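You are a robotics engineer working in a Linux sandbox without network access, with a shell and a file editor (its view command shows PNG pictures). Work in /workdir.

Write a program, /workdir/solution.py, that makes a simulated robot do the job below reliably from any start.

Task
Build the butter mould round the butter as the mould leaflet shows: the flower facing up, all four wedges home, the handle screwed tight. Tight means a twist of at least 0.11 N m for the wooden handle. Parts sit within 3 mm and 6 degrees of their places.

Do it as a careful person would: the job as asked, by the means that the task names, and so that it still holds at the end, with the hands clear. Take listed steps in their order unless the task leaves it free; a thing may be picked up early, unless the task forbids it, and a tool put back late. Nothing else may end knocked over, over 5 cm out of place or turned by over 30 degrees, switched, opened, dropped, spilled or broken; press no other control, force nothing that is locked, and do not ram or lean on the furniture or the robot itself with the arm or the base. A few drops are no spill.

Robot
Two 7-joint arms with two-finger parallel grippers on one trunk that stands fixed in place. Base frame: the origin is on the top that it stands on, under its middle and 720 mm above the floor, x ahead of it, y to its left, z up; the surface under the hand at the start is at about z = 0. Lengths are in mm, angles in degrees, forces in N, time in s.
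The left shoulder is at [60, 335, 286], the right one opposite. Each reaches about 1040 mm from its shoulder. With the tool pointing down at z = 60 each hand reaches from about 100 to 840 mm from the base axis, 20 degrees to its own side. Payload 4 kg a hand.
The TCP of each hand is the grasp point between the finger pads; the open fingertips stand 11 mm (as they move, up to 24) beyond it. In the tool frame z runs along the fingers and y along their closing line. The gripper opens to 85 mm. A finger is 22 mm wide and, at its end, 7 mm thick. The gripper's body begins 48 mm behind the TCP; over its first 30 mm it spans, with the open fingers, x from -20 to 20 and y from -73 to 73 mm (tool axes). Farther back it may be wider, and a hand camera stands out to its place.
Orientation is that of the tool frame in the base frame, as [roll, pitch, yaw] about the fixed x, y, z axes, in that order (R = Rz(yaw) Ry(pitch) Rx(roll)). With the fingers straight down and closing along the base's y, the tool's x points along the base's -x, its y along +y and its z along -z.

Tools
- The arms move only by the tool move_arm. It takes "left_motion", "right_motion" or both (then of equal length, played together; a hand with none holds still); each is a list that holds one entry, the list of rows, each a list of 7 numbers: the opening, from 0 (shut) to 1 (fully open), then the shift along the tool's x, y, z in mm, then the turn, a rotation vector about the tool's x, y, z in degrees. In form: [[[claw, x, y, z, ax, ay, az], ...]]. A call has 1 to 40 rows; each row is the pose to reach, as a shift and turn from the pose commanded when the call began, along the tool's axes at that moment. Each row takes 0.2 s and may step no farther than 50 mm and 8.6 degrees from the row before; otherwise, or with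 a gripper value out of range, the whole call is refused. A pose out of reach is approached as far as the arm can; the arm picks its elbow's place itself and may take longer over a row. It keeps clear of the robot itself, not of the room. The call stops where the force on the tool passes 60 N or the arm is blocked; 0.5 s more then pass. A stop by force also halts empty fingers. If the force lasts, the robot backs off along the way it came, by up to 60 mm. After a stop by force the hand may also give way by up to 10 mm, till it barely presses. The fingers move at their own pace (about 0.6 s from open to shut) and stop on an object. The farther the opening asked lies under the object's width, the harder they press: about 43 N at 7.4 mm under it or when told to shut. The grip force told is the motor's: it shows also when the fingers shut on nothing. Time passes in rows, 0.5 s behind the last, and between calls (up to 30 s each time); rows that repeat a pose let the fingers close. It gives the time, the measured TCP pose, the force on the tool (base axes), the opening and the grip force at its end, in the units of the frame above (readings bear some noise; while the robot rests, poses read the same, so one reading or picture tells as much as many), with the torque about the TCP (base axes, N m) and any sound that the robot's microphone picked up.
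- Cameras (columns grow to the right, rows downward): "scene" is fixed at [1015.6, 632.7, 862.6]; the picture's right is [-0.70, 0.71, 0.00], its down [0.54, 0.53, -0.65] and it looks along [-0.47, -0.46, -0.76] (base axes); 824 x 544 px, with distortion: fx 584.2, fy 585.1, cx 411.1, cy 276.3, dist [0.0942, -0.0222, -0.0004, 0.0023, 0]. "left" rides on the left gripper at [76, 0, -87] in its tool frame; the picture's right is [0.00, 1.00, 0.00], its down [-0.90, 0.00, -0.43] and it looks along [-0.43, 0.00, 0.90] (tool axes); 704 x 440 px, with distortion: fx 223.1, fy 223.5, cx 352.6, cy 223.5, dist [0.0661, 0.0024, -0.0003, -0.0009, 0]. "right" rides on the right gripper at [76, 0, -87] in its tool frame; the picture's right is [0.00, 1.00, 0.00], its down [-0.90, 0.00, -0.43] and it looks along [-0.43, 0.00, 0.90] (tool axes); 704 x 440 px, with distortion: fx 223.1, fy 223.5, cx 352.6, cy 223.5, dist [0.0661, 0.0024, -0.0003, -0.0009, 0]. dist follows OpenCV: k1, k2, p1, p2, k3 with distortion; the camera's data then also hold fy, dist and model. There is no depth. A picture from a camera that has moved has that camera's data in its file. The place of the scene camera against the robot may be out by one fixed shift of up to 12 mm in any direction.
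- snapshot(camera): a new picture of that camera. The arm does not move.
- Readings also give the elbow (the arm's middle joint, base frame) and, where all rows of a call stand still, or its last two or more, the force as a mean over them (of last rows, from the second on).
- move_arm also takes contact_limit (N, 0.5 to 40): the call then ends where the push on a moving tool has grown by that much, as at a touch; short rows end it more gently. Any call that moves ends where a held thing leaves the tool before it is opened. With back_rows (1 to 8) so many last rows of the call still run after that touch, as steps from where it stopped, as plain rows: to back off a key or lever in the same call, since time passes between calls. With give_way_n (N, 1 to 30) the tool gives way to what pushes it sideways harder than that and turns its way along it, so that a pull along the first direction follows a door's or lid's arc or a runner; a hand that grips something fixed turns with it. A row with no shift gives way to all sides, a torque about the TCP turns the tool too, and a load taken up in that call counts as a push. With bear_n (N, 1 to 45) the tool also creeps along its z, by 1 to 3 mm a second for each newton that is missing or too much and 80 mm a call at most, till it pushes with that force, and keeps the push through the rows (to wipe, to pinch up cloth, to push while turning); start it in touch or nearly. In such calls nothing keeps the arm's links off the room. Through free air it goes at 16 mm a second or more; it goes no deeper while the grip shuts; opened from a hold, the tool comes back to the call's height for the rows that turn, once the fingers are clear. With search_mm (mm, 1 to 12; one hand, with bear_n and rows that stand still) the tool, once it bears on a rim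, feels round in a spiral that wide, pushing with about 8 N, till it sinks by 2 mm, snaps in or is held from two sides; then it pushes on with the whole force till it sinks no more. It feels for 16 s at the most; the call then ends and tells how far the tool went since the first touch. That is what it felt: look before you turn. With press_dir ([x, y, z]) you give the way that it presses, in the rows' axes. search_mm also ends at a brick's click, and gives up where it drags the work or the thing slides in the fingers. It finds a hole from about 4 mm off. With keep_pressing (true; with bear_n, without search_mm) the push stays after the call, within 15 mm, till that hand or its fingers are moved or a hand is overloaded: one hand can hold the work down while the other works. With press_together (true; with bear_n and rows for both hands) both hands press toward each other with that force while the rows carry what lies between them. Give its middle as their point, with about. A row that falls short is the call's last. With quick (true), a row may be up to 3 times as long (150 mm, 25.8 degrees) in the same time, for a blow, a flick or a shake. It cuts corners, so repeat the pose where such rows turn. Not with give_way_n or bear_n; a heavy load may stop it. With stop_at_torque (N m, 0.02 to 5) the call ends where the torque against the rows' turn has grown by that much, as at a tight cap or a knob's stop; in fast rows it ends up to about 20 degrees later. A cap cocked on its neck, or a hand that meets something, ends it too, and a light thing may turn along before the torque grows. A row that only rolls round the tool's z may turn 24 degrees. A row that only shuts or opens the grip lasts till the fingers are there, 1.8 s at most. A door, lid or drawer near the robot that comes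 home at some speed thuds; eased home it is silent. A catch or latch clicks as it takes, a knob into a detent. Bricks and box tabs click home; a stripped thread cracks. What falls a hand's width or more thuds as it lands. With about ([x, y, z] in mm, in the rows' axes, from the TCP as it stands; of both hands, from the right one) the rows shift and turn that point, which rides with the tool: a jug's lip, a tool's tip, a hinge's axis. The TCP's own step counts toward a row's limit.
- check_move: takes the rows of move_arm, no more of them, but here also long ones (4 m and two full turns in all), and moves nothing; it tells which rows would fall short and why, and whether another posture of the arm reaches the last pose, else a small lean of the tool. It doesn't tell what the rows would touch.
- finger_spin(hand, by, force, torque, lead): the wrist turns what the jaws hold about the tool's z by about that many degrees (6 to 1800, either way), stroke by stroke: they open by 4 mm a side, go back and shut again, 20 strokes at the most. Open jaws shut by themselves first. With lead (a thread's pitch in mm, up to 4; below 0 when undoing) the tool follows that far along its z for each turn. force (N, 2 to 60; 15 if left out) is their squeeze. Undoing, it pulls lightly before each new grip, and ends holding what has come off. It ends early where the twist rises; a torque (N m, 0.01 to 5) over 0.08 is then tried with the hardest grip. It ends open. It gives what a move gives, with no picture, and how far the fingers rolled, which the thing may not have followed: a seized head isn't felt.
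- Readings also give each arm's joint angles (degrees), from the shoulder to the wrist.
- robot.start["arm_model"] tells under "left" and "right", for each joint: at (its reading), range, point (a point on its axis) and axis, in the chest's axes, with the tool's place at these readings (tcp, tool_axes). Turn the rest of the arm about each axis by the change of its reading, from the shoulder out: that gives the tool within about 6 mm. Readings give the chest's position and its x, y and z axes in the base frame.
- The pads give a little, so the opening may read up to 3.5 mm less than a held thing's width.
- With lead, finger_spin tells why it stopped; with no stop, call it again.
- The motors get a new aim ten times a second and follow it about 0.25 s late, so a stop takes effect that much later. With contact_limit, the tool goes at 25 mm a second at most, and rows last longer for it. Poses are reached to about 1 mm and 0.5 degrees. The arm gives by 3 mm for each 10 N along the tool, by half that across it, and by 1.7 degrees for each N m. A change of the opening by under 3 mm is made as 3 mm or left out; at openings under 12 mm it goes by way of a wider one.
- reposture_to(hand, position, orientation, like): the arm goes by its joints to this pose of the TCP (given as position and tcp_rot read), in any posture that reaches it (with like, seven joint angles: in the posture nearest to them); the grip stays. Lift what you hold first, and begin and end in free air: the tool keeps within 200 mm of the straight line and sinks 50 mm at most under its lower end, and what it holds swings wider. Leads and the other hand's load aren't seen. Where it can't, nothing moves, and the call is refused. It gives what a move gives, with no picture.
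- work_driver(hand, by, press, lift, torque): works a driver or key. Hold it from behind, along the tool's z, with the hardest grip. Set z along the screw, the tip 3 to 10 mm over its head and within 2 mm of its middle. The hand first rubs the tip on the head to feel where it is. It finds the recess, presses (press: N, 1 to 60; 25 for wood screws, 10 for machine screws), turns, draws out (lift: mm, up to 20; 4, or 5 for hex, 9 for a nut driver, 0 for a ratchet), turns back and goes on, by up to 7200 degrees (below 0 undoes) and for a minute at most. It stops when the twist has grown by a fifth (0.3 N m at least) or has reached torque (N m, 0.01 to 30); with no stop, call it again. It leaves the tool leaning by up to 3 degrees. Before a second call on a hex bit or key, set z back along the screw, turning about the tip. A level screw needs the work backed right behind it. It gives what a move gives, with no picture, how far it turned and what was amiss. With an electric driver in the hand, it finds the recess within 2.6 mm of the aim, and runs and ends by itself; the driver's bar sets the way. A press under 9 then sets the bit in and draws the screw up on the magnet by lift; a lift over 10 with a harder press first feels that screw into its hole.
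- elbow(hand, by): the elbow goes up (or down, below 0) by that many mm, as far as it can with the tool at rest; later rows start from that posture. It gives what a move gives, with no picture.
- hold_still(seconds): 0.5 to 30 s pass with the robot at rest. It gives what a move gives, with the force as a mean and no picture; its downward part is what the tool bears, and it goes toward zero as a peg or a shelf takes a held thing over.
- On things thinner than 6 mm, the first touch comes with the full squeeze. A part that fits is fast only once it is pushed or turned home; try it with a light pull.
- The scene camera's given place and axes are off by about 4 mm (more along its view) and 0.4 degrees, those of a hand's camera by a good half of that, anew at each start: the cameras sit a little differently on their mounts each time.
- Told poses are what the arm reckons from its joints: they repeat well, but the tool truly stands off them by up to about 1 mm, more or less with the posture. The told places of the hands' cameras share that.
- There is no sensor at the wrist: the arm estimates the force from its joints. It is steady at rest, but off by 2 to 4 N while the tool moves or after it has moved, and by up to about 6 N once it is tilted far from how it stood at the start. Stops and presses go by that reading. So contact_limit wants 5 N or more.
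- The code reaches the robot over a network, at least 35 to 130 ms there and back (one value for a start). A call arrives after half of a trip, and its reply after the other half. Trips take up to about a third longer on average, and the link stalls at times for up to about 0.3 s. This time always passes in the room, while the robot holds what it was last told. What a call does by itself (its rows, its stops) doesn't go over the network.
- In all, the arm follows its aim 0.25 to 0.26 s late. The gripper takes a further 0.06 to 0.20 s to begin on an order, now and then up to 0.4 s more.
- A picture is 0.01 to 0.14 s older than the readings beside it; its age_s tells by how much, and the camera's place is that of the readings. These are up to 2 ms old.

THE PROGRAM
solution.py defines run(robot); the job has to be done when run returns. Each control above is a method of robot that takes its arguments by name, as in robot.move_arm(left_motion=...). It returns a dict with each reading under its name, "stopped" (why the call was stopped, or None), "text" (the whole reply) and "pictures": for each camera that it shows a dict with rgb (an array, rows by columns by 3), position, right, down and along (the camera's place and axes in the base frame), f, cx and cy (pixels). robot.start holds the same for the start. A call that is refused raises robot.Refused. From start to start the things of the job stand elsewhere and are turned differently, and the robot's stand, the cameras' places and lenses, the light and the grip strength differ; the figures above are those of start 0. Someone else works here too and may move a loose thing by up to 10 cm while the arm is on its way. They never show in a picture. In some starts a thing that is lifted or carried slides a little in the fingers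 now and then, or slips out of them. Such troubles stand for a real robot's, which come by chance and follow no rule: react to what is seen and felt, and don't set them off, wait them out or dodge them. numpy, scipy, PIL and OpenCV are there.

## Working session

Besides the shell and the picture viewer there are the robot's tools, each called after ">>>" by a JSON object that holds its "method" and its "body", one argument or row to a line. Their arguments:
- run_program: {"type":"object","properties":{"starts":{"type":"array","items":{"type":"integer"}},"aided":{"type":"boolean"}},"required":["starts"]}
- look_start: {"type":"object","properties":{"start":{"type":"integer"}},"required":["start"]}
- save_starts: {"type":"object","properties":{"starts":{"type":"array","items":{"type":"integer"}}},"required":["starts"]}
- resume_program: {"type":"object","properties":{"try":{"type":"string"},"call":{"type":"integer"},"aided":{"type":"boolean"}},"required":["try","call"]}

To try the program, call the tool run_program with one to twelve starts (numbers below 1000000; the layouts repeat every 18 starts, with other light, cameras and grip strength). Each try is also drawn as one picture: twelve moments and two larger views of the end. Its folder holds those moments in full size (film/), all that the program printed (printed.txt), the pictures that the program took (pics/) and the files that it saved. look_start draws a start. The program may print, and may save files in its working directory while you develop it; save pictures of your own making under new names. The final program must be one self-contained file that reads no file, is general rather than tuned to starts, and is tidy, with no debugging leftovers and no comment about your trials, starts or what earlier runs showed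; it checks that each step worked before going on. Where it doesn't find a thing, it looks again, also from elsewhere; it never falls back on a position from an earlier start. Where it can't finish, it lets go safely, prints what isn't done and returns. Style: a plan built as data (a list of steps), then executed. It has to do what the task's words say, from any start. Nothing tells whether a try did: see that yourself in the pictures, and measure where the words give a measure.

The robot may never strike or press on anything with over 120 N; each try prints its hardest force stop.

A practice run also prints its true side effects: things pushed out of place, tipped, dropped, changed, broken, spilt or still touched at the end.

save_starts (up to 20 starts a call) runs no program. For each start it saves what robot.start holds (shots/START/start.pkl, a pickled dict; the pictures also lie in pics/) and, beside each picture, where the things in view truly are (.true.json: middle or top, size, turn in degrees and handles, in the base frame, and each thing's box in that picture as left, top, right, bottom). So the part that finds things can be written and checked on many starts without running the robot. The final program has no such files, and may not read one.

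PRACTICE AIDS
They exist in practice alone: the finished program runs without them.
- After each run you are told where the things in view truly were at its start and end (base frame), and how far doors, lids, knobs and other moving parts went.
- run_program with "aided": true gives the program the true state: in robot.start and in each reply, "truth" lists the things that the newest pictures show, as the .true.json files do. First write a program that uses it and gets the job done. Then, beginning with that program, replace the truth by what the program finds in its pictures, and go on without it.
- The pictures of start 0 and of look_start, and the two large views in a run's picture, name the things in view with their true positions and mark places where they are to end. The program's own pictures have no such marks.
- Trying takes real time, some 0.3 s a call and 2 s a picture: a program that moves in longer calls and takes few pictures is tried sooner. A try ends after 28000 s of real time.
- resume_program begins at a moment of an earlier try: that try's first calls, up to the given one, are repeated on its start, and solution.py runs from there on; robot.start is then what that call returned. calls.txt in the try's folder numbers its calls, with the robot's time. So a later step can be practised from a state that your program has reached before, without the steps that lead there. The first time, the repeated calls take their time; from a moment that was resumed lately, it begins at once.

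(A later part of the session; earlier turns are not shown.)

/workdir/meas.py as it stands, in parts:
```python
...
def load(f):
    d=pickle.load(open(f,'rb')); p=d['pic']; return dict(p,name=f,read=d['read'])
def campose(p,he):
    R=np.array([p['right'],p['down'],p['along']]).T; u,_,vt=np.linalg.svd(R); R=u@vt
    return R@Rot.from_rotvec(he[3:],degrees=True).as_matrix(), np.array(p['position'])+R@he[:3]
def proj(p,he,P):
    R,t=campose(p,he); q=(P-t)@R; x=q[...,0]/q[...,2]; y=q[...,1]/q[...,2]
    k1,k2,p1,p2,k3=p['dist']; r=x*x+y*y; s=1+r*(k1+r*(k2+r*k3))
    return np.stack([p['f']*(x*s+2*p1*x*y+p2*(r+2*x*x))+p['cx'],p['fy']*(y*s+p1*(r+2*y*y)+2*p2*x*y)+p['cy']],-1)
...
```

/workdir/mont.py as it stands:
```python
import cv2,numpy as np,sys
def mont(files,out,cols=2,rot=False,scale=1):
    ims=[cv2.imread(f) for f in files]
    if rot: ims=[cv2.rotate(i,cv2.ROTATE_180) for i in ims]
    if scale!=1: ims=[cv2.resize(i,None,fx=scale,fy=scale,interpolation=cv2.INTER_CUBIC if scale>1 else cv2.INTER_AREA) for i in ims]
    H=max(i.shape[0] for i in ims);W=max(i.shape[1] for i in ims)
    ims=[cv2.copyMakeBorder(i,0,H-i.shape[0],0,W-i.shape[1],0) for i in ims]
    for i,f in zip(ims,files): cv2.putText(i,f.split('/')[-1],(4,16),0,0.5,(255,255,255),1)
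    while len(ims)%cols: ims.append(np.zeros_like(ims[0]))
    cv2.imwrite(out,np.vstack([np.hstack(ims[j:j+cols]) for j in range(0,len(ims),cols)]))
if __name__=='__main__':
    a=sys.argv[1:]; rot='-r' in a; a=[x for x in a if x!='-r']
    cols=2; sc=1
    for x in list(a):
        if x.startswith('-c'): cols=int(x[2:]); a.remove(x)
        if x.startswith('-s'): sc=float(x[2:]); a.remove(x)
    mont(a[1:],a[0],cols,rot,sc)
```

>>> {"method": "run_program", "body": {
  "starts": [0,1,2,3,4,5,6,7,8],
  "aided": true
}}

```text
start 0: the program ran to its end; ended at 49 s after 37 calls; force stops 0; side effects: none; picture: runs/005_start0/film.png
truly, at the start (base frame, mm): mould end middle [483.0, -60.0, 46.0], turned 164.0 degrees; mould side middle [598.0, -92.0, 43.0], turned 74.0 degrees; mould end middle [425.0, -43.0, 46.0], turned 164.0 degrees; mould side middle [541.0, -76.0, 43.0], turned 74.0 degrees; locking wedge middle [609.0, 394.0, 47.0], turned 92.0 degrees; locking wedge middle [607.0, 440.0, 47.0], turned 92.0 degrees; locking wedge middle [605.0, 486.0, 47.0], turned 92.0 degrees; locking wedge middle [604.0, 532.0, 47.0], turned 92.0 degrees; flower plate middle [365.0, 507.0, 16.0], turned -97.0 degrees; cold butter block middle [509.0, 459.0, 29.0], turned -178.0 degrees; mould lid middle [506.0, 544.0, 32.0], turned -178.0 degrees; wooden handle middle [619.0, 345.0, 27.0], turned 100.0 degrees; butter board middle [501.0, 459.0, 21.0], turned 92.0 degrees; mould wall board middle [517.0, -69.0, 5.0], turned 74.0 degrees; mould base middle [500.0, 200.0, 15.0], turned 90.0 degrees; mould leaflet middle [246.0, 214.0, 133.0], turned 90.0 degrees
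truly, at the end (base frame, mm): mould end middle [483.0, -60.0, 46.0], turned 164.0 degrees; mould side middle [598.0, -92.0, 43.0], turned 74.0 degrees; mould end middle [425.0, -43.0, 46.0], turned 164.0 degrees; mould side middle [541.0, -76.0, 43.0], turned 74.0 degrees; locking wedge middle [609.0, 394.0, 47.0], turned 92.0 degrees; locking wedge middle [607.0, 440.0, 47.0], turned 92.0 degrees; locking wedge middle [605.0, 486.0, 47.0], turned 92.0 degrees; locking wedge middle [604.0, 532.0, 47.0], turned 92.0 degrees; flower plate middle [365.0, 507.0, 16.0], turned -97.0 degrees; cold butter block middle [509.0, 459.0, 29.0], turned -178.0 degrees; mould lid middle [506.0, 544.0, 32.0], turned -178.0 degrees; wooden handle middle [619.0, 345.0, 27.0], turned 100.0 degrees; mould base middle [500.0, 200.0, 15.0], turned 90.0 degrees; mould leaflet middle [246.0, 214.0, 133.0], turned 90.0 degrees; butter board middle [501.0, 459.0, 21.0], turned 92.0 degrees; mould wall board middle [517.0, -69.0, 5.0], turned 74.0 degrees
GO right [ 450 -400  300] -> [449.5, -400.6, 299.8] [179.8, 0.1, 180.0] [25.6, 15.4, 47.1, 94.4, -11.8, 75.3, -156.4] None
GO left [480 500 260] -> [480.0, 499.7, 259.7] [-179.9, -0.2, 90.0] [-13.8, 22.0, 11.8, 88.2, -4.4, 70.3, -63.7] None
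GO left [480 580 230] -> [480.0, 580.1, 229.8] [179.8, 0.2, 90.2] [-22.7, 28.0, 13.1, 84.5, -6.9, 68.2, -53.3] None
GO left [500 380 230] -> [499.3, 379.7, 231.5] [180.0, 0.1, 89.9] [0.6, 22.1, 10.3, 93.5, -4.4, 64.9, -79.0] None
GO left [510 170 230] -> [510.3, 169.0, 229.2] [179.7, -0.2, 90.0] [22.8, 26.5, 4.7, 86.8, -1.9, 66.7, -107.9] None
GO left [510 -30 220] -> [510.2, -29.4, 219.7] [-179.8, -0.2, 90.0] [40.6, 40.3, 4.2, 63.9, -2.7, 76.2, -126.7] None
GO left [510 -60 200] -> [509.8, -59.6, 199.8] [-180.0, 0.0, 0.0] [33.0, 45.1, -17.2, 60.5, 12.5, 76.0, -48.4] None
GO left [560 200 220] -> [561.4, 198.6, 219.1] [179.8, 0.2, -0.3] [4.6, 33.7, -16.7, 78.1, 9.5, 69.7, -21.7] None
GO left [580 480 220] -> [579.2, 480.0, 219.3] [179.9, -0.1, 0.1] [-24.4, 36.2, -14.6, 73.1, 8.9, 71.7, 9.5] None
GO left [400 560 230] -> [400.0, 560.8, 230.7] [-180.0, -0.2, 0.0] [-46.2, 19.2, -15.6, 98.9, 5.6, 62.5, 28.8] None
GO left [500 400 230] -> [498.8, 401.8, 230.3] [180.0, 0.0, -0.4] [-22.3, 23.9, -18.5, 92.4, 8.1, 65.1, 2.2] None
GO left [500 200 130] -> [500.6, 199.1, 129.7] [-179.9, 0.3, 0.3] [4.0, 33.5, -18.5, 98.1, 13.0, 50.9, -28.3] None
GO left [500 200 130] -> [500.2, 199.5, 130.0] [-179.7, -0.1, -90.1] [-10.6, 38.9, -42.6, 98.3, 31.3, 55.0, 46.1] None
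GO left [500 200 130] -> [500.2, 199.4, 130.1] [179.8, -0.1, 0.2] [3.9, 33.2, -18.6, 98.6, 12.9, 50.2, -28.1] None
GO left [500 200 130] -> [499.6, 200.7, 129.8] [-179.7, -0.3, 89.6] [20.1, 31.6, 5.5, 98.9, -3.4, 49.9, -102.8] None

start 1: the program ran to its end; ended at 49 s after 37 calls; force stops 0; side effects: none; picture: runs/005_start1/film.png
truly, at the start (base frame, mm): mould end middle [484.0, -59.0, 46.0], turned -175.0 degrees; mould side middle [604.0, -50.0, 43.0], turned 95.0 degrees; mould end middle [424.0, -64.0, 46.0], turned -175.0 degrees; mould side middle [544.0, -54.0, 43.0], turned 95.0 degrees; locking wedge middle [615.0, 396.0, 47.0], turned 90.0 degrees; locking wedge middle [615.0, 442.0, 47.0], turned 90.0 degrees; locking wedge middle [615.0, 488.0, 47.0], turned 90.0 degrees; locking wedge middle [615.0, 534.0, 47.0], turned 90.0 degrees; flower plate middle [650.0, 277.0, 8.0], turned 70.0 degrees; cold butter block middle [518.0, 465.0, 29.0], turned 180.0 degrees; mould lid middle [518.0, 550.0, 32.0], turned 180.0 degrees; wooden handle middle [473.0, 610.0, 17.0], turned -104.0 degrees; mould leaflet middle [245.0, 237.0, 133.0], turned 92.0 degrees; butter board middle [510.0, 465.0, 21.0], turned 90.0 degrees; mould wall board middle [519.0, -56.0, 5.0], turned 95.0 degrees; mould base middle [500.0, 200.0, 15.0], turned 90.0 degrees
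truly, at the end (base frame, mm): mould end middle [484.0, -59.0, 46.0], turned -175.0 degrees; mould side middle [604.0, -50.0, 43.0], turned 95.0 degrees; mould end middle [424.0, -64.0, 46.0], turned -175.0 degrees; mould side middle [544.0, -54.0, 43.0], turned 95.0 degrees; locking wedge middle [615.0, 396.0, 47.0], turned 90.0 degrees; locking wedge middle [615.0, 442.0, 47.0], turned 90.0 degrees; locking wedge middle [615.0, 488.0, 47.0], turned 90.0 degrees; locking wedge middle [615.0, 534.0, 47.0], turned 90.0 degrees; flower plate middle [650.0, 277.0, 8.0], turned 70.0 degrees; cold butter block middle [518.0, 465.0, 29.0], turned 180.0 degrees; mould lid middle [518.0, 550.0, 32.0], turned 180.0 degrees; wooden handle middle [473.0, 610.0, 17.0], turned -104.0 degrees; mould base middle [500.0, 200.0, 15.0], turned 90.0 degrees; mould leaflet middle [245.0, 237.0, 133.0], turned 92.0 degrees; mould wall board middle [519.0, -56.0, 5.0], turned 95.0 degrees; butter board middle [510.0, 465.0, 21.0], turned 90.0 degrees
GO right [ 450 -400  300] -> [449.3, -400.3, 299.9] [179.9, 0.2, -179.9] [-57.2, 27.0, -70.3, 91.8, 25.7, 79.4, 164.2] None
GO left [480 500 260] -> [480.2, 499.8, 260.0] [-179.8, 0.1, 89.8] [4.1, 24.7, 39.2, 88.7, -16.1, 72.6, -52.4] None
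GO left [480 580 230] -> [479.3, 580.9, 229.8] [180.0, 0.1, 90.0] [-7.5, 30.9, 38.1, 85.0, -19.7, 70.9, -41.9] None
GO left [500 380 230] -> [500.7, 381.2, 229.7] [179.9, -0.1, 90.0] [19.8, 24.9, 38.5, 94.3, -16.5, 66.5, -67.3] None
GO left [510 170 230] -> [510.2, 168.6, 230.4] [179.9, -0.3, 89.9] [41.9, 28.9, 34.5, 87.1, -16.7, 69.3, -94.7] None
GO left [510 -30 220] -> [511.9, -30.0, 221.4] [179.9, 0.1, 90.1] [53.9, 42.3, 32.5, 64.6, -21.7, 78.6, -114.3] None
GO left [510 -60 200] -> [509.4, -60.6, 199.3] [179.9, 0.0, 0.1] [45.7, 43.8, 10.5, 61.3, -7.6, 75.4, -36.2] None
GO left [560 200 220] -> [560.2, 200.3, 220.3] [179.7, 0.0, 0.1] [21.7, 32.0, 12.5, 79.5, -7.4, 69.2, -8.5] None
GO left [580 480 220] -> [580.8, 479.0, 220.8] [180.0, 0.0, 0.1] [-7.5, 35.6, 15.7, 73.4, -9.5, 72.2, 23.2] None
GO left [400 560 230] -> [401.4, 561.0, 230.8] [-180.0, 0.1, 0.0] [-20.7, 18.7, 18.0, 99.3, -6.3, 63.1, 40.7] None
GO left [500 400 230] -> [499.2, 399.6, 228.5] [-180.0, 0.2, 0.0] [-0.4, 22.7, 12.4, 93.3, -5.2, 64.8, 14.2] None
GO left [500 200 130] -> [498.9, 201.5, 130.7] [-179.8, 0.0, -0.1] [22.8, 31.4, 9.6, 99.6, -6.3, 49.6, -10.4] None
GO left [500 200 130] -> [499.5, 200.3, 129.8] [-179.7, 0.0, -90.3] [6.0, 32.5, -15.4, 99.1, 10.9, 49.5, 64.2] None
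GO left [500 200 130] -> [500.0, 200.3, 129.8] [179.9, 0.1, -0.1] [21.7, 31.6, 8.2, 99.2, -5.8, 49.7, -10.9] None
GO left [500 200 130] -> [499.5, 198.8, 130.5] [179.9, 0.0, 90.2] [38.7, 34.1, 33.6, 100.1, -23.0, 52.7, -85.6] None

start 2: the program ran to its end; ended at 53 s after 37 calls; force stops 0; side effects: none; picture: runs/005_start2/film.png
truly, at the start (base frame, mm): mould end middle [484.0, -45.0, 46.0], turned 173.0 degrees; mould side middle [603.0, -60.0, 43.0], turned 83.0 degrees; mould end middle [424.0, -38.0, 46.0], turned 173.0 degrees; mould side middle [543.0, -53.0, 43.0], turned 83.0 degrees; locking wedge middle [624.0, 405.0, 47.0], turned 92.0 degrees; locking wedge middle [622.0, 451.0, 47.0], turned 92.0 degrees; locking wedge middle [620.0, 497.0, 47.0], turned 92.0 degrees; locking wedge middle [618.0, 543.0, 47.0], turned 92.0 degrees; flower plate middle [468.0, 369.0, 18.0], turned 156.0 degrees; cold butter block middle [524.0, 470.0, 29.0], turned -178.0 degrees; mould lid middle [521.0, 555.0, 32.0], turned -178.0 degrees; wooden handle middle [702.0, 346.0, 17.0], turned 3.0 degrees; butter board middle [516.0, 470.0, 21.0], turned 92.0 degrees; mould wall board middle [519.0, -49.0, 5.0], turned 83.0 degrees; mould leaflet middle [263.0, 224.0, 133.0], turned 88.0 degrees; mould base middle [500.0, 200.0, 15.0], turned 90.0 degrees
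truly, at the end (base frame, mm): mould end middle [484.0, -45.0, 46.0], turned 173.0 degrees; mould side middle [603.0, -60.0, 43.0], turned 83.0 degrees; mould end middle [424.0, -38.0, 46.0], turned 173.0 degrees; mould side middle [543.0, -53.0, 43.0], turned 83.0 degrees; locking wedge middle [624.0, 405.0, 47.0], turned 92.0 degrees; locking wedge middle [622.0, 451.0, 47.0], turned 92.0 degrees; locking wedge middle [620.0, 497.0, 47.0], turned 92.0 degrees; locking wedge middle [618.0, 543.0, 47.0], turned 92.0 degrees; flower plate middle [468.0, 369.0, 18.0], turned 156.0 degrees; cold butter block middle [524.0, 470.0, 29.0], turned -178.0 degrees; mould lid middle [521.0, 555.0, 32.0], turned -178.0 degrees; wooden handle middle [702.0, 346.0, 17.0], turned 3.0 degrees; mould base middle [500.0, 200.0, 15.0], turned 90.0 degrees; mould leaflet middle [263.0, 224.0, 133.0], turned 88.0 degrees; mould wall board middle [519.0, -49.0, 5.0], turned 83.0 degrees; butter board middle [516.0, 470.0, 21.0], turned 92.0 degrees
GO right [ 450 -400  300] -> [450.3, -400.6, 300.4] [179.7, 0.0, 179.9] [-46.4, 19.1, -48.8, 91.7, 14.5, 75.9, 175.6] None
GO left [480 500 260] -> [480.2, 500.3, 260.1] [-179.9, 0.0, 90.2] [1.7, 24.1, 35.4, 88.6, -14.4, 72.0, -54.4] None
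GO left [480 580 230] -> [479.6, 580.5, 229.4] [179.9, -0.1, 89.8] [-9.3, 30.2, 34.6, 85.2, -17.6, 70.0, -43.5] None
GO left [500 380 230] -> [500.8, 379.3, 231.3] [-179.9, 0.1, 89.8] [16.1, 24.0, 32.7, 93.8, -13.9, 66.4, -69.9] None
GO left [510 170 230] -> [510.4, 169.4, 229.9] [180.0, 0.0, 90.2] [39.1, 28.2, 30.4, 87.1, -14.8, 68.7, -96.5] None
GO left [510 -30 220] -> [509.4, -30.3, 219.3] [-179.9, -0.1, 90.0] [51.8, 41.6, 27.2, 64.8, -18.0, 77.7, -116.8] None
GO left [510 -60 200] -> [510.0, -59.9, 199.8] [-179.7, -0.1, -0.2] [43.5, 43.9, 5.7, 60.8, -3.8, 75.6, -38.3] None
GO left [560 200 220] -> [560.7, 199.7, 219.5] [-180.0, 0.0, -0.2] [19.0, 32.1, 7.7, 79.1, -4.4, 69.0, -10.7] None
GO left [580 480 220] -> [580.9, 479.2, 220.3] [-179.9, 0.0, -0.1] [-10.8, 35.3, 9.4, 73.3, -5.6, 71.8, 20.4] None
GO left [400 560 230] -> [400.0, 560.1, 229.8] [-179.9, 0.0, -0.1] [-25.5, 18.2, 11.6, 99.7, -4.0, 62.5, 38.5] None
GO left [500 400 230] -> [498.8, 401.2, 230.9] [-180.0, 0.0, -0.1] [-3.6, 22.3, 8.2, 93.2, -3.4, 64.8, 12.7] None
GO left [500 200 130] -> [502.2, 200.0, 130.7] [179.6, 0.2, 0.0] [18.8, 31.7, 4.3, 98.6, -3.5, 49.9, -12.9] None
GO left [500 200 130] -> [499.3, 198.5, 129.4] [-179.6, 0.2, -89.6] [3.6, 33.2, -19.6, 99.0, 14.3, 50.0, 60.2] None
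GO left [500 200 130] -> [500.6, 200.1, 130.2] [-180.0, 0.4, -0.1] [18.8, 31.8, 3.9, 98.7, -2.9, 50.1, -13.6] None
GO left [500 200 130] -> [499.6, 200.0, 130.2] [179.9, 0.0, 90.2] [36.0, 33.4, 29.5, 100.1, -20.2, 51.8, -88.1] None

start 3: the program ran to its end; ended at 51 s after 37 calls; force stops 0; side effects: none; picture: runs/005_start3/film.png
truly, at the start (base frame, mm): mould end middle [480.0, -72.0, 46.0], turned 178.0 degrees; mould side middle [600.0, -77.0, 43.0], turned 88.0 degrees; mould end middle [420.0, -70.0, 46.0], turned 178.0 degrees; mould side middle [540.0, -74.0, 43.0], turned 88.0 degrees; locking wedge middle [611.0, 395.0, 47.0], turned 91.0 degrees; locking wedge middle [610.0, 441.0, 47.0], turned 91.0 degrees; locking wedge middle [609.0, 487.0, 47.0], turned 91.0 degrees; locking wedge middle [608.0, 533.0, 47.0], turned 91.0 degrees; flower plate middle [443.0, 364.0, 18.0], turned -170.0 degrees; cold butter block middle [513.0, 461.0, 29.0], turned -179.0 degrees; mould lid middle [511.0, 546.0, 32.0], turned -179.0 degrees; wooden handle middle [647.0, 256.0, 17.0], turned 36.0 degrees; mould leaflet middle [255.0, 209.0, 133.0], turned 92.0 degrees; mould wall board middle [515.0, -73.0, 5.0], turned 88.0 degrees; butter board middle [505.0, 461.0, 21.0], turned 91.0 degrees; mould base middle [500.0, 200.0, 15.0], turned 90.0 degrees
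truly, at the end (base frame, mm): mould end middle [480.0, -72.0, 46.0], turned 178.0 degrees; mould side middle [600.0, -77.0, 43.0], turned 88.0 degrees; mould end middle [420.0, -70.0, 46.0], turned 178.0 degrees; mould side middle [540.0, -74.0, 43.0], turned 88.0 degrees; locking wedge middle [611.0, 395.0, 47.0], turned 91.0 degrees; locking wedge middle [610.0, 441.0, 47.0], turned 91.0 degrees; locking wedge middle [609.0, 487.0, 47.0], turned 91.0 degrees; locking wedge middle [608.0, 533.0, 47.0], turned 91.0 degrees; flower plate middle [443.0, 364.0, 18.0], turned -170.0 degrees; cold butter block middle [513.0, 461.0, 29.0], turned -179.0 degrees; mould lid middle [511.0, 546.0, 32.0], turned -179.0 degrees; wooden handle middle [647.0, 256.0, 17.0], turned 36.0 degrees; mould base middle [500.0, 200.0, 15.0], turned 90.0 degrees; mould leaflet middle [255.0, 209.0, 133.0], turned 92.0 degrees; butter board middle [505.0, 461.0, 21.0], turned 91.0 degrees; mould wall board middle [515.0, -73.0, 5.0], turned 88.0 degrees
GO right [ 450 -400  300] -> [449.5, -400.3, 300.5] [179.9, 0.0, -180.0] [-46.8, 19.1, -49.3, 91.9, 14.7, 75.8, 175.3] None
GO left [480 500 260] -> [480.2, 500.6, 259.9] [-179.8, -0.1, 90.0] [-10.1, 22.3, 17.4, 88.1, -6.8, 70.8, -61.4] None
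GO left [480 580 230] -> [479.2, 579.5, 229.9] [179.9, 0.3, 90.0] [-19.5, 28.3, 18.2, 84.7, -9.5, 68.6, -50.8] None
GO left [500 380 230] -> [499.9, 380.1, 229.5] [179.8, 0.0, 90.0] [4.4, 22.2, 15.6, 94.0, -6.5, 64.4, -77.1] None
GO left [510 170 230] -> [510.1, 170.2, 230.2] [179.8, 0.0, 90.0] [27.3, 26.4, 11.9, 87.0, -5.6, 67.0, -104.5] None
GO left [510 -30 220] -> [510.3, -29.6, 220.6] [-179.9, 0.3, 90.1] [43.5, 40.1, 10.5, 64.4, -7.2, 76.0, -123.8] None
GO left [510 -60 200] -> [509.6, -59.6, 199.7] [-179.6, 0.2, -0.3] [35.8, 44.8, -11.3, 60.1, 8.3, 76.2, -45.6] None
GO left [560 200 220] -> [560.7, 200.0, 219.1] [179.8, -0.2, 0.1] [8.0, 32.6, -10.6, 79.0, 6.0, 68.7, -19.3] None
GO left [580 480 220] -> [579.9, 480.7, 219.4] [179.9, 0.1, 0.1] [-21.3, 35.9, -9.0, 72.8, 5.5, 71.8, 12.2] None
GO left [400 560 230] -> [401.2, 559.9, 229.9] [-179.9, 0.1, 0.0] [-39.7, 18.7, -7.5, 99.0, 2.8, 62.5, 31.2] None
GO left [500 400 230] -> [498.5, 401.3, 231.3] [179.8, -0.1, 0.1] [-17.6, 22.9, -11.3, 92.7, 4.6, 64.8, 5.0] None
GO left [500 200 130] -> [498.0, 199.6, 129.9] [179.9, 0.1, -0.3] [7.4, 32.4, -13.3, 99.0, 9.2, 49.8, -24.3] None
GO left [500 200 130] -> [500.1, 200.3, 129.5] [-179.8, 0.3, -89.9] [-7.6, 37.5, -37.5, 98.2, 27.8, 53.9, 48.9] None
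GO left [500 200 130] -> [500.0, 199.5, 130.3] [179.9, 0.3, 0.1] [7.6, 32.6, -12.9, 98.3, 8.7, 50.3, -24.3] None
GO left [500 200 130] -> [499.9, 200.1, 129.9] [179.9, 0.1, 89.8] [23.3, 31.5, 10.5, 99.5, -7.3, 49.5, -99.3] None

start 4: the program ran to its end; ended at 51 s after 37 calls; force stops 0; side effects: none; picture: runs/005_start4/film.png
truly, at the start (base frame, mm): mould end middle [490.0, -57.0, 46.0], turned -178.0 degrees; mould side middle [610.0, -53.0, 43.0], turned 92.0 degrees; mould end middle [430.0, -58.0, 46.0], turned -178.0 degrees; mould side middle [550.0, -55.0, 43.0], turned 92.0 degrees; locking wedge middle [618.0, 389.0, 47.0], turned 90.0 degrees; locking wedge middle [618.0, 435.0, 47.0], turned 90.0 degrees; locking wedge middle [618.0, 481.0, 47.0], turned 90.0 degrees; locking wedge middle [618.0, 527.0, 47.0], turned 90.0 degrees; flower plate middle [415.0, 536.0, 18.0], turned 89.0 degrees; cold butter block middle [521.0, 458.0, 29.0], turned 180.0 degrees; mould lid middle [521.0, 543.0, 32.0], turned 180.0 degrees; wooden handle middle [522.0, 607.0, 17.0], turned -79.0 degrees; butter board middle [513.0, 458.0, 21.0], turned 90.0 degrees; mould leaflet middle [263.0, 223.0, 133.0], turned 96.0 degrees; mould base middle [500.0, 200.0, 15.0], turned 90.0 degrees; mould wall board middle [525.0, -56.0, 5.0], turned 92.0 degrees
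truly, at the end (base frame, mm): mould end middle [490.0, -57.0, 46.0], turned -178.0 degrees; mould side middle [610.0, -53.0, 43.0], turned 92.0 degrees; mould end middle [430.0, -58.0, 46.0], turned -178.0 degrees; mould side middle [550.0, -55.0, 43.0], turned 92.0 degrees; locking wedge middle [618.0, 389.0, 47.0], turned 90.0 degrees; locking wedge middle [618.0, 435.0, 47.0], turned 90.0 degrees; locking wedge middle [618.0, 481.0, 47.0], turned 90.0 degrees; locking wedge middle [618.0, 527.0, 47.0], turned 90.0 degrees; flower plate middle [415.0, 536.0, 18.0], turned 89.0 degrees; cold butter block middle [521.0, 458.0, 29.0], turned 180.0 degrees; mould lid middle [521.0, 543.0, 32.0], turned 180.0 degrees; wooden handle middle [522.0, 607.0, 17.0], turned -79.0 degrees; mould base middle [500.0, 200.0, 15.0], turned 90.0 degrees; mould leaflet middle [263.0, 223.0, 133.0], turned 96.0 degrees; mould wall board middle [525.0, -56.0, 5.0], turned 92.0 degrees; butter board middle [513.0, 458.0, 21.0], turned 90.0 degrees
GO right [ 450 -400  300] -> [449.1, -400.4, 300.6] [-180.0, 0.1, -180.0] [27.6, 15.7, 49.7, 94.5, -12.4, 75.5, -155.8] None
GO left [480 500 260] -> [479.7, 499.8, 259.7] [-180.0, -0.1, 89.9] [-0.5, 23.3, 31.6, 88.9, -12.5, 71.3, -55.9] None
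GO left [480 580 230] -> [480.2, 580.5, 230.5] [180.0, 0.0, 90.1] [-11.4, 29.8, 31.2, 84.7, -15.9, 70.0, -45.4] None
GO left [500 380 230] -> [499.7, 379.0, 230.4] [180.0, -0.1, 90.2] [14.0, 23.4, 29.1, 94.2, -12.1, 65.6, -72.0] None
GO left [510 170 230] -> [509.6, 170.6, 230.9] [-180.0, 0.1, 89.8] [35.5, 27.3, 24.8, 87.1, -12.1, 68.2, -98.4] None
GO left [510 -30 220] -> [509.5, -30.7, 220.6] [-179.9, -0.1, 89.8] [50.1, 41.2, 23.6, 64.5, -15.6, 77.4, -118.1] None
GO left [510 -60 200] -> [509.9, -60.8, 199.0] [-179.9, 0.0, -0.1] [42.0, 43.9, 2.3, 60.8, -1.5, 75.3, -39.8] None
GO left [560 200 220] -> [559.8, 201.2, 220.9] [179.9, -0.1, 0.0] [16.1, 31.8, 3.0, 79.3, -1.8, 68.8, -12.9] None
GO left [580 480 220] -> [580.3, 478.5, 220.4] [179.9, -0.1, 0.0] [-13.3, 35.1, 5.1, 73.4, -3.2, 71.6, 18.5] None
GO left [400 560 230] -> [399.9, 560.5, 231.0] [-179.9, 0.0, 0.1] [-28.8, 18.1, 7.3, 99.5, -2.5, 62.5, 36.8] None
GO left [500 400 230] -> [498.7, 401.0, 230.0] [-180.0, -0.1, 0.1] [-7.8, 22.4, 2.2, 93.1, -0.9, 64.4, 10.2] None
GO left [500 200 130] -> [499.0, 199.7, 128.8] [-179.8, 0.2, 0.0] [17.3, 31.7, 1.2, 99.1, -0.6, 49.4, -15.9] None
GO left [500 200 130] -> [501.0, 198.9, 130.1] [179.9, 0.1, -90.2] [1.1, 34.2, -23.2, 98.1, 16.6, 51.2, 59.0] None
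GO left [500 200 130] -> [500.3, 199.8, 129.9] [179.8, 0.0, 0.0] [16.7, 31.6, 0.8, 99.1, -0.8, 49.2, -15.5] None
GO left [500 200 130] -> [500.1, 200.0, 130.4] [-179.9, -0.2, 90.3] [33.3, 32.9, 25.3, 99.5, -17.0, 51.6, -91.1] None

start 5: the program ran to its end; ended at 53 s after 37 calls; force stops 0; side effects: none; picture: runs/005_start5/film.png
truly, at the start (base frame, mm): mould end middle [474.0, -78.0, 46.0], turned -172.0 degrees; mould side middle [593.0, -61.0, 43.0], turned 98.0 degrees; mould end middle [415.0, -86.0, 46.0], turned -172.0 degrees; mould side middle [534.0, -69.0, 43.0], turned 98.0 degrees; locking wedge middle [622.0, 396.0, 47.0], turned 88.0 degrees; locking wedge middle [623.0, 442.0, 47.0], turned 88.0 degrees; locking wedge middle [625.0, 488.0, 47.0], turned 88.0 degrees; locking wedge middle [626.0, 534.0, 47.0], turned 88.0 degrees; flower plate middle [647.0, 300.0, 14.0], turned -104.0 degrees; cold butter block middle [527.0, 468.0, 29.0], turned 178.0 degrees; mould lid middle [530.0, 553.0, 32.0], turned 178.0 degrees; wooden handle middle [668.0, 434.0, 17.0], turned 40.0 degrees; butter board middle [519.0, 469.0, 21.0], turned 88.0 degrees; mould wall board middle [509.0, -73.0, 5.0], turned 98.0 degrees; mould leaflet middle [254.0, 232.0, 133.0], turned 90.0 degrees; mould base middle [500.0, 200.0, 15.0], turned 90.0 degrees
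truly, at the end (base frame, mm): mould end middle [474.0, -78.0, 46.0], turned -172.0 degrees; mould side middle [593.0, -61.0, 43.0], turned 98.0 degrees; mould end middle [415.0, -86.0, 46.0], turned -172.0 degrees; mould side middle [534.0, -69.0, 43.0], turned 98.0 degrees; locking wedge middle [622.0, 396.0, 47.0], turned 88.0 degrees; locking wedge middle [623.0, 442.0, 47.0], turned 88.0 degrees; locking wedge middle [625.0, 488.0, 47.0], turned 88.0 degrees; locking wedge middle [626.0, 534.0, 47.0], turned 88.0 degrees; flower plate middle [647.0, 300.0, 14.0], turned -104.0 degrees; cold butter block middle [527.0, 468.0, 29.0], turned 178.0 degrees; mould lid middle [530.0, 553.0, 32.0], turned 178.0 degrees; wooden handle middle [668.0, 434.0, 17.0], turned 40.0 degrees; mould base middle [500.0, 200.0, 15.0], turned 90.0 degrees; mould leaflet middle [254.0, 232.0, 133.0], turned 90.0 degrees; butter board middle [519.0, 469.0, 21.0], turned 88.0 degrees; mould wall board middle [509.0, -73.0, 5.0], turned 98.0 degrees
GO right [ 450 -400  300] -> [449.8, -400.7, 300.1] [179.9, 0.0, 180.0] [-46.5, 19.1, -49.0, 91.8, 14.6, 75.9, 175.5] None
GO left [480 500 260] -> [479.2, 499.6, 260.7] [180.0, 0.1, 89.9] [-6.7, 22.4, 22.6, 88.5, -8.9, 70.9, -59.3] None
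GO left [480 580 230] -> [480.2, 580.6, 228.9] [-179.9, 0.1, 90.1] [-16.4, 28.9, 23.1, 84.5, -11.8, 69.1, -49.0] None
GO left [500 380 230] -> [500.6, 379.5, 230.4] [-180.0, -0.2, 90.1] [8.0, 22.7, 20.5, 93.8, -8.4, 65.0, -75.5] None
GO left [510 170 230] -> [511.0, 171.1, 229.6] [-180.0, -0.1, 90.0] [30.2, 26.9, 16.6, 86.8, -7.9, 67.5, -102.3] None
GO left [510 -30 220] -> [510.1, -30.8, 220.2] [-180.0, -0.3, 90.0] [46.0, 40.6, 14.9, 64.0, -9.6, 76.7, -122.3] None
GO left [510 -60 200] -> [509.6, -59.8, 200.1] [180.0, -0.2, 0.1] [38.2, 43.9, -5.7, 61.0, 4.2, 75.1, -43.5] None
GO left [560 200 220] -> [561.3, 201.0, 219.7] [179.9, -0.1, -0.1] [11.2, 32.3, -5.0, 78.8, 2.8, 68.9, -16.3] None
GO left [580 480 220] -> [579.7, 477.4, 219.5] [-180.0, 0.2, -0.1] [-18.0, 35.5, -3.7, 73.1, 2.3, 71.6, 14.3] None
GO left [400 560 230] -> [400.7, 560.7, 229.3] [-180.0, 0.2, 0.0] [-35.6, 18.6, -1.9, 99.0, 0.8, 62.5, 33.5] None
GO left [500 400 230] -> [498.6, 400.4, 230.2] [-180.0, 0.1, 0.0] [-13.7, 22.8, -6.3, 92.8, 2.7, 64.8, 6.8] None
GO left [500 200 130] -> [500.4, 199.9, 130.3] [-180.0, -0.2, 0.0] [11.2, 31.9, -7.5, 99.0, 5.3, 49.3, -21.0] None
GO left [500 200 130] -> [500.5, 199.4, 130.5] [-180.0, 0.1, -90.0] [-4.8, 36.1, -32.7, 98.0, 23.6, 52.9, 52.6] None
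GO left [500 200 130] -> [500.0, 200.0, 130.0] [179.8, 0.1, 0.2] [10.7, 32.0, -8.1, 98.8, 5.3, 49.6, -21.2] None
GO left [500 200 130] -> [500.4, 200.2, 129.9] [179.8, -0.2, 89.9] [27.8, 31.9, 16.9, 99.6, -11.3, 49.9, -96.0] None

start 6: the program ran to its end; ended at 48 s after 37 calls; force stops 0; side effects: none; picture: runs/005_start6/film.png
truly, at the start (base frame, mm): mould end middle [480.0, -69.0, 46.0], turned -179.0 degrees; mould side middle [600.0, -67.0, 43.0], turned 91.0 degrees; mould end middle [420.0, -70.0, 46.0], turned -179.0 degrees; mould side middle [540.0, -68.0, 43.0], turned 91.0 degrees; locking wedge middle [614.0, 396.0, 47.0], turned 90.0 degrees; locking wedge middle [614.0, 442.0, 47.0], turned 90.0 degrees; locking wedge middle [614.0, 488.0, 47.0], turned 90.0 degrees; locking wedge middle [614.0, 534.0, 47.0], turned 90.0 degrees; flower plate middle [543.0, 351.0, 18.0], turned -176.0 degrees; cold butter block middle [517.0, 465.0, 29.0], turned 180.0 degrees; mould lid middle [517.0, 550.0, 32.0], turned 180.0 degrees; wooden handle middle [427.0, 352.0, 27.0], turned 143.0 degrees; butter board middle [509.0, 465.0, 21.0], turned 90.0 degrees; mould wall board middle [515.0, -68.0, 5.0], turned 91.0 degrees; mould leaflet middle [261.0, 228.0, 133.0], turned 96.0 degrees; mould base middle [500.0, 200.0, 15.0], turned 90.0 degrees
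truly, at the end (base frame, mm): mould end middle [480.0, -69.0, 46.0], turned -179.0 degrees; mould side middle [600.0, -67.0, 43.0], turned 91.0 degrees; mould end middle [420.0, -70.0, 46.0], turned -179.0 degrees; mould side middle [540.0, -68.0, 43.0], turned 91.0 degrees; locking wedge middle [614.0, 396.0, 47.0], turned 90.0 degrees; locking wedge middle [614.0, 442.0, 47.0], turned 90.0 degrees; locking wedge middle [614.0, 488.0, 47.0], turned 90.0 degrees; locking wedge middle [614.0, 534.0, 47.0], turned 90.0 degrees; flower plate middle [543.0, 351.0, 18.0], turned -176.0 degrees; cold butter block middle [517.0, 465.0, 29.0], turned 180.0 degrees; mould lid middle [517.0, 550.0, 32.0], turned 180.0 degrees; wooden handle middle [427.0, 352.0, 27.0], turned 143.0 degrees; mould base middle [500.0, 200.0, 15.0], turned 90.0 degrees; mould leaflet middle [261.0, 228.0, 133.0], turned 96.0 degrees; butter board middle [509.0, 465.0, 21.0], turned 90.0 degrees; mould wall board middle [515.0, -68.0, 5.0], turned 91.0 degrees
GO right [ 450 -400  300] -> [449.0, -400.4, 301.0] [179.9, 0.2, 180.0] [-60.5, 37.6, -87.2, 91.7, 37.6, 86.7, 151.7] None
GO left [480 500 260] -> [479.7, 499.9, 259.8] [-179.7, 0.1, 90.1] [-8.9, 22.5, 19.3, 88.1, -7.6, 71.0, -60.8] None
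GO left [480 580 230] -> [480.1, 581.2, 230.5] [179.7, -0.1, 89.8] [-18.3, 28.3, 20.0, 84.8, -10.2, 68.4, -50.0] None
GO left [500 380 230] -> [500.3, 379.8, 230.2] [179.9, 0.2, 89.9] [5.5, 22.4, 17.3, 93.8, -7.4, 64.8, -76.1] None
GO left [510 170 230] -> [510.8, 169.5, 229.8] [-179.8, -0.2, 90.0] [28.4, 26.9, 13.6, 86.4, -6.4, 67.7, -103.8] None
GO left [510 -30 220] -> [510.6, -29.7, 219.7] [179.8, -0.3, 90.2] [44.7, 40.3, 12.3, 64.4, -7.8, 76.0, -123.5] None
GO left [510 -60 200] -> [510.1, -60.1, 200.4] [-180.0, 0.1, -0.3] [37.0, 44.3, -8.2, 60.4, 5.9, 75.7, -44.1] None
GO left [560 200 220] -> [560.3, 198.9, 219.8] [-180.0, 0.1, -0.1] [9.2, 32.7, -9.0, 78.5, 5.2, 69.3, -18.5] None
GO left [580 480 220] -> [579.2, 480.4, 219.8] [179.9, 0.1, -0.1] [-19.6, 35.6, -6.0, 73.0, 3.6, 71.7, 13.7] None
GO left [400 560 230] -> [399.9, 559.9, 229.3] [-180.0, -0.1, 0.2] [-37.5, 18.4, -4.2, 99.4, 1.5, 62.1, 32.6] None
GO left [500 400 230] -> [498.7, 400.8, 229.7] [-180.0, -0.1, 0.2] [-16.7, 22.9, -10.5, 92.9, 4.5, 64.4, 4.9] None
GO left [500 200 130] -> [500.6, 199.8, 130.7] [-179.9, 0.0, -0.2] [9.0, 32.3, -11.0, 98.6, 7.8, 49.9, -23.1] None
GO left [500 200 130] -> [500.4, 200.0, 130.5] [-180.0, 0.1, -89.9] [-6.7, 36.9, -35.7, 98.0, 25.9, 53.6, 50.5] None
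GO left [500 200 130] -> [499.6, 200.2, 129.5] [-180.0, 0.0, 0.0] [9.0, 32.3, -10.9, 98.8, 7.5, 49.6, -23.0] None
GO left [500 200 130] -> [500.8, 199.7, 130.5] [-179.8, 0.2, 89.9] [24.6, 31.8, 12.6, 99.1, -8.9, 50.2, -98.1] None

start 7: the program ran to its end; ended at 46 s after 37 calls; force stops 0; side effects: none; picture: runs/005_start7/film.png
truly, at the start (base frame, mm): mould end middle [476.0, -52.0, 46.0], turned -176.0 degrees; mould side middle [595.0, -43.0, 43.0], turned 94.0 degrees; mould end middle [416.0, -57.0, 46.0], turned -176.0 degrees; mould side middle [535.0, -48.0, 43.0], turned 94.0 degrees; locking wedge middle [597.0, 396.0, 47.0], turned 91.0 degrees; locking wedge middle [596.0, 442.0, 47.0], turned 91.0 degrees; locking wedge middle [595.0, 488.0, 47.0], turned 91.0 degrees; locking wedge middle [594.0, 534.0, 47.0], turned 91.0 degrees; flower plate middle [500.0, 378.0, 18.0], turned -179.0 degrees; cold butter block middle [498.0, 463.0, 29.0], turned -179.0 degrees; mould lid middle [497.0, 548.0, 32.0], turned -179.0 degrees; wooden handle middle [398.0, 600.0, 20.0], turned 86.0 degrees; butter board middle [490.0, 463.0, 21.0], turned 91.0 degrees; mould wall board middle [511.0, -50.0, 5.0], turned 94.0 degrees; mould base middle [500.0, 200.0, 15.0], turned 90.0 degrees; bottled plums jar middle [564.0, 920.0, 283.0], turned -12.0 degrees
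truly, at the end (base frame, mm): mould end middle [476.0, -52.0, 46.0], turned -176.0 degrees; mould side middle [595.0, -43.0, 43.0], turned 94.0 degrees; mould end middle [416.0, -57.0, 46.0], turned -176.0 degrees; mould side middle [535.0, -48.0, 43.0], turned 94.0 degrees; locking wedge middle [597.0, 396.0, 47.0], turned 91.0 degrees; locking wedge middle [596.0, 442.0, 47.0], turned 91.0 degrees; locking wedge middle [595.0, 488.0, 47.0], turned 91.0 degrees; locking wedge middle [594.0, 534.0, 47.0], turned 91.0 degrees; flower plate middle [500.0, 378.0, 18.0], turned -179.0 degrees; cold butter block middle [498.0, 463.0, 29.0], turned -179.0 degrees; mould lid middle [497.0, 548.0, 32.0], turned -179.0 degrees; wooden handle middle [398.0, 600.0, 20.0], turned 86.0 degrees; mould base middle [500.0, 200.0, 15.0], turned 90.0 degrees; mould leaflet middle [242.0, 219.0, 133.0], turned 89.0 degrees; mould wall board middle [511.0, -50.0, 5.0], turned 94.0 degrees; butter board middle [490.0, 463.0, 21.0], turned 91.0 degrees
GO right [ 450 -400  300] -> [449.5, -399.4, 299.9] [179.8, 0.0, -180.0] [-59.9, 34.5, -82.5, 91.6, 34.2, 84.4, 155.2] None
GO left [480 500 260] -> [480.2, 500.0, 260.8] [-179.9, 0.0, 90.0] [-9.4, 22.2, 18.5, 88.2, -7.2, 70.8, -61.0] None
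GO left [480 580 230] -> [479.6, 580.9, 229.7] [179.8, -0.2, 90.1] [-18.6, 28.3, 19.4, 84.9, -9.7, 68.3, -50.7] None
GO left [500 380 230] -> [499.7, 379.6, 230.5] [179.8, -0.1, 90.0] [5.3, 22.2, 16.6, 94.0, -6.8, 64.5, -76.9] None
GO left [510 170 230] -> [509.9, 170.2, 230.6] [-179.8, 0.3, 90.1] [27.5, 26.6, 12.7, 86.7, -6.5, 67.5, -103.7] None
GO left [510 -30 220] -> [509.3, -30.2, 220.1] [-179.9, -0.2, 89.8] [44.3, 40.3, 11.4, 64.2, -7.4, 76.3, -123.6] None
GO left [510 -60 200] -> [509.9, -60.5, 200.1] [-179.9, -0.2, -0.1] [36.2, 44.4, -10.4, 60.6, 7.7, 75.5, -45.5] None
GO left [560 200 220] -> [559.3, 200.3, 220.1] [179.6, 0.2, -0.1] [8.3, 32.6, -9.9, 78.7, 5.2, 69.2, -18.4] None
GO left [580 480 220] -> [579.5, 480.5, 221.3] [179.8, 0.1, -0.1] [-20.8, 35.7, -8.0, 72.7, 4.8, 72.0, 12.8] None
GO left [400 560 230] -> [399.0, 559.5, 229.8] [-180.0, -0.2, 0.0] [-39.2, 18.3, -6.4, 99.5, 2.2, 62.1, 32.1] None
GO left [500 400 230] -> [500.9, 399.7, 230.5] [-179.9, 0.1, 0.0] [-16.3, 23.3, -10.3, 92.2, 4.6, 65.0, 4.9] None
GO left [500 200 130] -> [500.4, 200.0, 128.8] [-179.7, -0.2, 0.1] [8.2, 32.6, -12.4, 98.8, 9.2, 49.6, -24.8] None
GO left [500 200 130] -> [499.6, 200.8, 129.5] [-179.7, -0.1, -90.2] [-7.1, 36.8, -36.0, 98.6, 26.2, 53.0, 50.7] None
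GO left [500 200 130] -> [500.0, 200.5, 130.3] [180.0, 0.3, 0.0] [7.7, 32.5, -12.6, 98.4, 8.6, 50.3, -23.9] None
GO left [500 200 130] -> [500.0, 199.5, 129.8] [179.9, 0.0, 90.0] [24.8, 31.7, 12.5, 99.5, -8.6, 49.7, -98.6] None

start 8: the program ran to its end; ended at 50 s after 37 calls; force stops 0; side effects: none; picture: runs/005_start8/film.png
truly, at the start (base frame, mm): mould end middle [482.0, -50.0, 46.0], turned 164.0 degrees; mould side middle [597.0, -84.0, 43.0], turned 74.0 degrees; mould end middle [424.0, -33.0, 46.0], turned 164.0 degrees; mould side middle [539.0, -67.0, 43.0], turned 74.0 degrees; locking wedge middle [600.0, 383.0, 47.0], turned 91.0 degrees; locking wedge middle [600.0, 429.0, 47.0], turned 91.0 degrees; locking wedge middle [599.0, 475.0, 47.0], turned 91.0 degrees; locking wedge middle [599.0, 521.0, 47.0], turned 91.0 degrees; flower plate middle [659.0, 303.0, 8.0], turned 62.0 degrees; cold butter block middle [503.0, 451.0, 29.0], turned -179.0 degrees; mould lid middle [502.0, 536.0, 32.0], turned -179.0 degrees; wooden handle middle [673.0, 557.0, 17.0], turned -48.0 degrees; mould leaflet middle [246.0, 215.0, 133.0], turned 89.0 degrees; mould wall board middle [515.0, -60.0, 5.0], turned 74.0 degrees; butter board middle [495.0, 451.0, 21.0], turned 91.0 degrees; mould base middle [500.0, 200.0, 15.0], turned 90.0 degrees
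truly, at the end (base frame, mm): mould end middle [482.0, -50.0, 46.0], turned 164.0 degrees; mould side middle [597.0, -84.0, 43.0], turned 74.0 degrees; mould end middle [424.0, -33.0, 46.0], turned 164.0 degrees; mould side middle [539.0, -67.0, 43.0], turned 74.0 degrees; locking wedge middle [600.0, 383.0, 47.0], turned 91.0 degrees; locking wedge middle [600.0, 429.0, 47.0], turned 91.0 degrees; locking wedge middle [599.0, 475.0, 47.0], turned 91.0 degrees; locking wedge middle [599.0, 521.0, 47.0], turned 91.0 degrees; flower plate middle [659.0, 303.0, 8.0], turned 62.0 degrees; cold butter block middle [503.0, 451.0, 29.0], turned -179.0 degrees; mould lid middle [502.0, 536.0, 32.0], turned -179.0 degrees; wooden handle middle [673.0, 557.0, 17.0], turned -48.0 degrees; mould base middle [500.0, 200.0, 15.0], turned 90.0 degrees; mould leaflet middle [246.0, 215.0, 133.0], turned 89.0 degrees; butter board middle [495.0, 451.0, 21.0], turned 91.0 degrees; mould wall board middle [515.0, -60.0, 5.0], turned 74.0 degrees
GO right [ 450 -400  300] -> [450.4, -399.3, 299.7] [180.0, 0.0, -179.9] [29.9, 16.6, 53.1, 94.4, -13.7, 75.8, -154.5] None
GO left [480 500 260] -> [479.5, 500.2, 260.2] [179.8, 0.1, 89.9] [7.8, 25.6, 45.3, 89.2, -19.0, 73.0, -49.6] None
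GO left [480 580 230] -> [480.4, 579.3, 230.2] [-179.9, 0.1, 90.1] [-4.3, 32.1, 43.4, 85.0, -22.6, 72.1, -39.6] None
GO left [500 380 230] -> [499.7, 381.5, 229.3] [-179.8, -0.2, 90.0] [23.5, 26.2, 44.5, 94.4, -19.4, 67.6, -64.4] None
GO left [510 170 230] -> [510.7, 169.3, 229.4] [179.7, -0.1, 89.9] [46.3, 30.2, 42.3, 87.7, -21.0, 70.0, -90.7] None
GO left [510 -30 220] -> [510.5, -30.0, 219.1] [-179.8, -0.2, 90.1] [57.2, 43.9, 39.8, 64.7, -26.6, 80.2, -111.3] None
GO left [510 -60 200] -> [509.9, -59.8, 200.4] [-179.6, 0.1, 0.1] [48.9, 44.5, 17.5, 60.8, -12.2, 76.7, -33.4] None
GO left [560 200 220] -> [561.2, 198.9, 218.5] [179.8, 0.0, -0.3] [25.7, 32.7, 19.0, 79.5, -11.0, 69.5, -5.4] None
GO left [580 480 220] -> [578.4, 480.1, 219.5] [179.6, 0.1, 0.1] [-5.1, 35.9, 20.6, 73.9, -12.9, 72.7, 25.9] None
GO left [400 560 230] -> [401.1, 561.0, 230.1] [-179.8, 0.0, 0.1] [-15.3, 19.0, 25.2, 99.9, -8.8, 62.9, 43.1] None
GO left [500 400 230] -> [498.8, 400.6, 229.9] [179.8, -0.1, -0.3] [4.2, 22.7, 19.3, 93.6, -8.3, 65.0, 17.5] None
GO left [500 200 130] -> [500.1, 199.8, 130.1] [-179.9, 0.1, 0.3] [27.2, 32.0, 16.0, 99.4, -10.8, 50.2, -6.8] None
GO left [500 200 130] -> [500.2, 199.3, 129.0] [-179.8, 0.1, -90.1] [11.1, 32.1, -8.0, 99.0, 5.9, 49.2, 68.3] None
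GO left [500 200 130] -> [500.1, 200.0, 130.4] [179.7, 0.0, -0.2] [27.2, 31.9, 16.3, 99.5, -11.5, 50.2, -5.5] None
GO left [500 200 130] -> [500.2, 199.9, 130.2] [-179.7, -0.3, 90.3] [42.3, 35.9, 39.8, 99.7, -27.0, 54.8, -82.1] None
```

```bash
cd /workdir; python3 mont.py -c3 -s0.66 v/a.png runs/005_start5/s{0,1,2,3,4,5,6,7,9}.png; cat > col.py <<'EOF'
from meas import *
import glob
def samp(p,P):
    u=proj(p,np.zeros(6),np.array(P,float)); c=campose(p,np.zeros(6))
    ok=(u[:,0]>20)&(u[:,0]<684)&(u[:,1]>10)&(u[:,1]<240)&((P-c[1])@c[0][:,2]>0)
    return p['rgb'][u[ok,1].round().astype(int),u[ok,0].round().astype(int)].astype(float)
rng=np.random.default_rng(0)
for s in range(9):
    R=f'runs/005_start{s}/'; tr=pickle.load(open(R+'truth.pkl','rb')); pics=[load(R+f's{i}.pkl') for i in range(11)]
    o={}
    for t in tr:
        n=t['name'].split()[-1]
        if n=='jar': continue
        if n=='leaflet': P=np.c_[np.full(50,t['centre'][0]+88),t['centre'][1]+rng.uniform(-200,200,50),np.full(50,15)]
        else:
            L=rng.uniform(-.3,.3,(50,3))*t['size']; L[:,2]=0
            if n=='end': L[:,1]*=.5
            if n=='handle': L*=.5
            z=dict(lid=24,board=10,handle=t['centre'][2]+10).get(n,t['foot_top_z'][1])
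            P=L@Rot.from_euler('z',t['yaw'],degrees=True).as_matrix().T+[*t['centre'][:2],z]
        o.setdefault(n,[]).extend(samp(p,P) for p in pics)
    P=np.c_[rng.uniform(620,700,200),rng.uniform(-200,600,200),np.zeros(200)]; o['table']=[samp(p,P) for p in pics]
    f=lambda c: np.c_[np.log(c[:,0]/c[:,1]),np.log(c[:,1]/c[:,2]),np.log(c[:,1])]
    ref=np.median(f(np.vstack(o['table'])+1),0)
    print(s,'table',ref,' '.join(f"{n}:"+','.join(f'{100*x:.0f}' for x in np.median(f(np.vstack(o[n])+1),0)-ref) for n in 'base side end wedge block lid plate handle board leaflet'.split() if n in o))
    if s in(0,5): print('   per view base',[np.median(f(c+1),0).round(2).tolist() for c in o['base'] if len(c)])
EOF
python3 col.py
```

```text
0 table [0.36 0.55 4.84] base:13,10,-6 side:12,7,-3 end:-6,-1,40 wedge:16,-5,-74 block:-15,12,44 lid:1,5,0 plate:2,10,9 handle:18,23,-26 board:2,7,-4 leaflet:-21,-35,39
   per view base [[0.45, 0.58, 4.93], [0.55, 0.74, 4.43], [0.49, 0.64, 4.84], [0.48, 0.65, 4.9], [0.48, 0.62, 4.82], [0.5, 0.65, 4.62], [0.52, 0.72, 4.74], [0.45, 0.56, 4.94]]
1 table [0.35 0.5  4.89] base:13,9,-1 side:12,7,4 end:-11,-5,42 wedge:15,-6,-66 block:-18,8,48 lid:2,5,7 plate:-1,1,10 handle:19,22,-15 board:1,6,1 leaflet:-19,-33,31
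2 table [0.34 0.49 4.84] base:14,11,-4 side:12,8,0 end:-6,-2,43 wedge:17,-8,-73 block:-16,12,48 lid:1,6,10 plate:-2,-3,27 handle:20,25,-25 board:2,8,-5 leaflet:-21,-35,37
3 table [0.32 0.46 5.08] base:8,4,2 side:9,3,-0 end:-23,-13,37 wedge:19,-14,-74 block:-30,-5,45 lid:1,4,-6 plate:-16,-12,31 handle:17,22,-14 board:1,3,-4 leaflet:-20,-31,28
4 table [0.28 0.45 4.8 ] base:14,11,-4 side:13,8,-9 end:-6,-1,34 wedge:15,-14,-70 block:-16,11,46 lid:2,7,6 plate:1,4,15 handle:17,16,-9 board:2,9,-6 leaflet:-21,-34,35
5 table [0.32 0.49 4.8 ] base:14,13,-6 side:13,8,-4 end:-4,-0,34 wedge:17,-16,-71 block:-14,13,46 lid:2,6,0 plate:-1,-0,16 handle:22,29,-27 board:4,11,-7 leaflet:-22,-35,42
   per view base [[0.42, 0.54, 4.93], [0.51, 0.7, 4.32], [0.45, 0.63, 4.83], [0.43, 0.6, 4.84], [0.44, 0.59, 4.8], [0.46, 0.62, 4.68], [0.49, 0.67, 4.64], [0.44, 0.55, 4.76]]
6 table [0.35 0.47 4.94] base:13,12,-4 side:11,8,1 end:-15,-2,40 wedge:11,-2,-60 block:-20,7,41 lid:2,5,-1 plate:-4,-2,23 handle:18,23,-6 board:3,9,1 leaflet:-20,-33,38
7 table [0.31 0.49 4.87] base:13,10,-2 side:13,7,-2 end:-9,-0,45 wedge:17,-11,-76 block:-16,11,45 lid:1,4,2 plate:0,3,20 handle:18,21,-15 board:4,9,-10
8 table [0.35 0.5  5.08] base:12,10,-4 side:9,6,0 end:-29,-8,40 wedge:15,-3,-68 block:-29,3,41 lid:2,5,-10 plate:-0,3,4 handle:13,7,-6 board:2,6,-3 leaflet:-23,-33,34
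```

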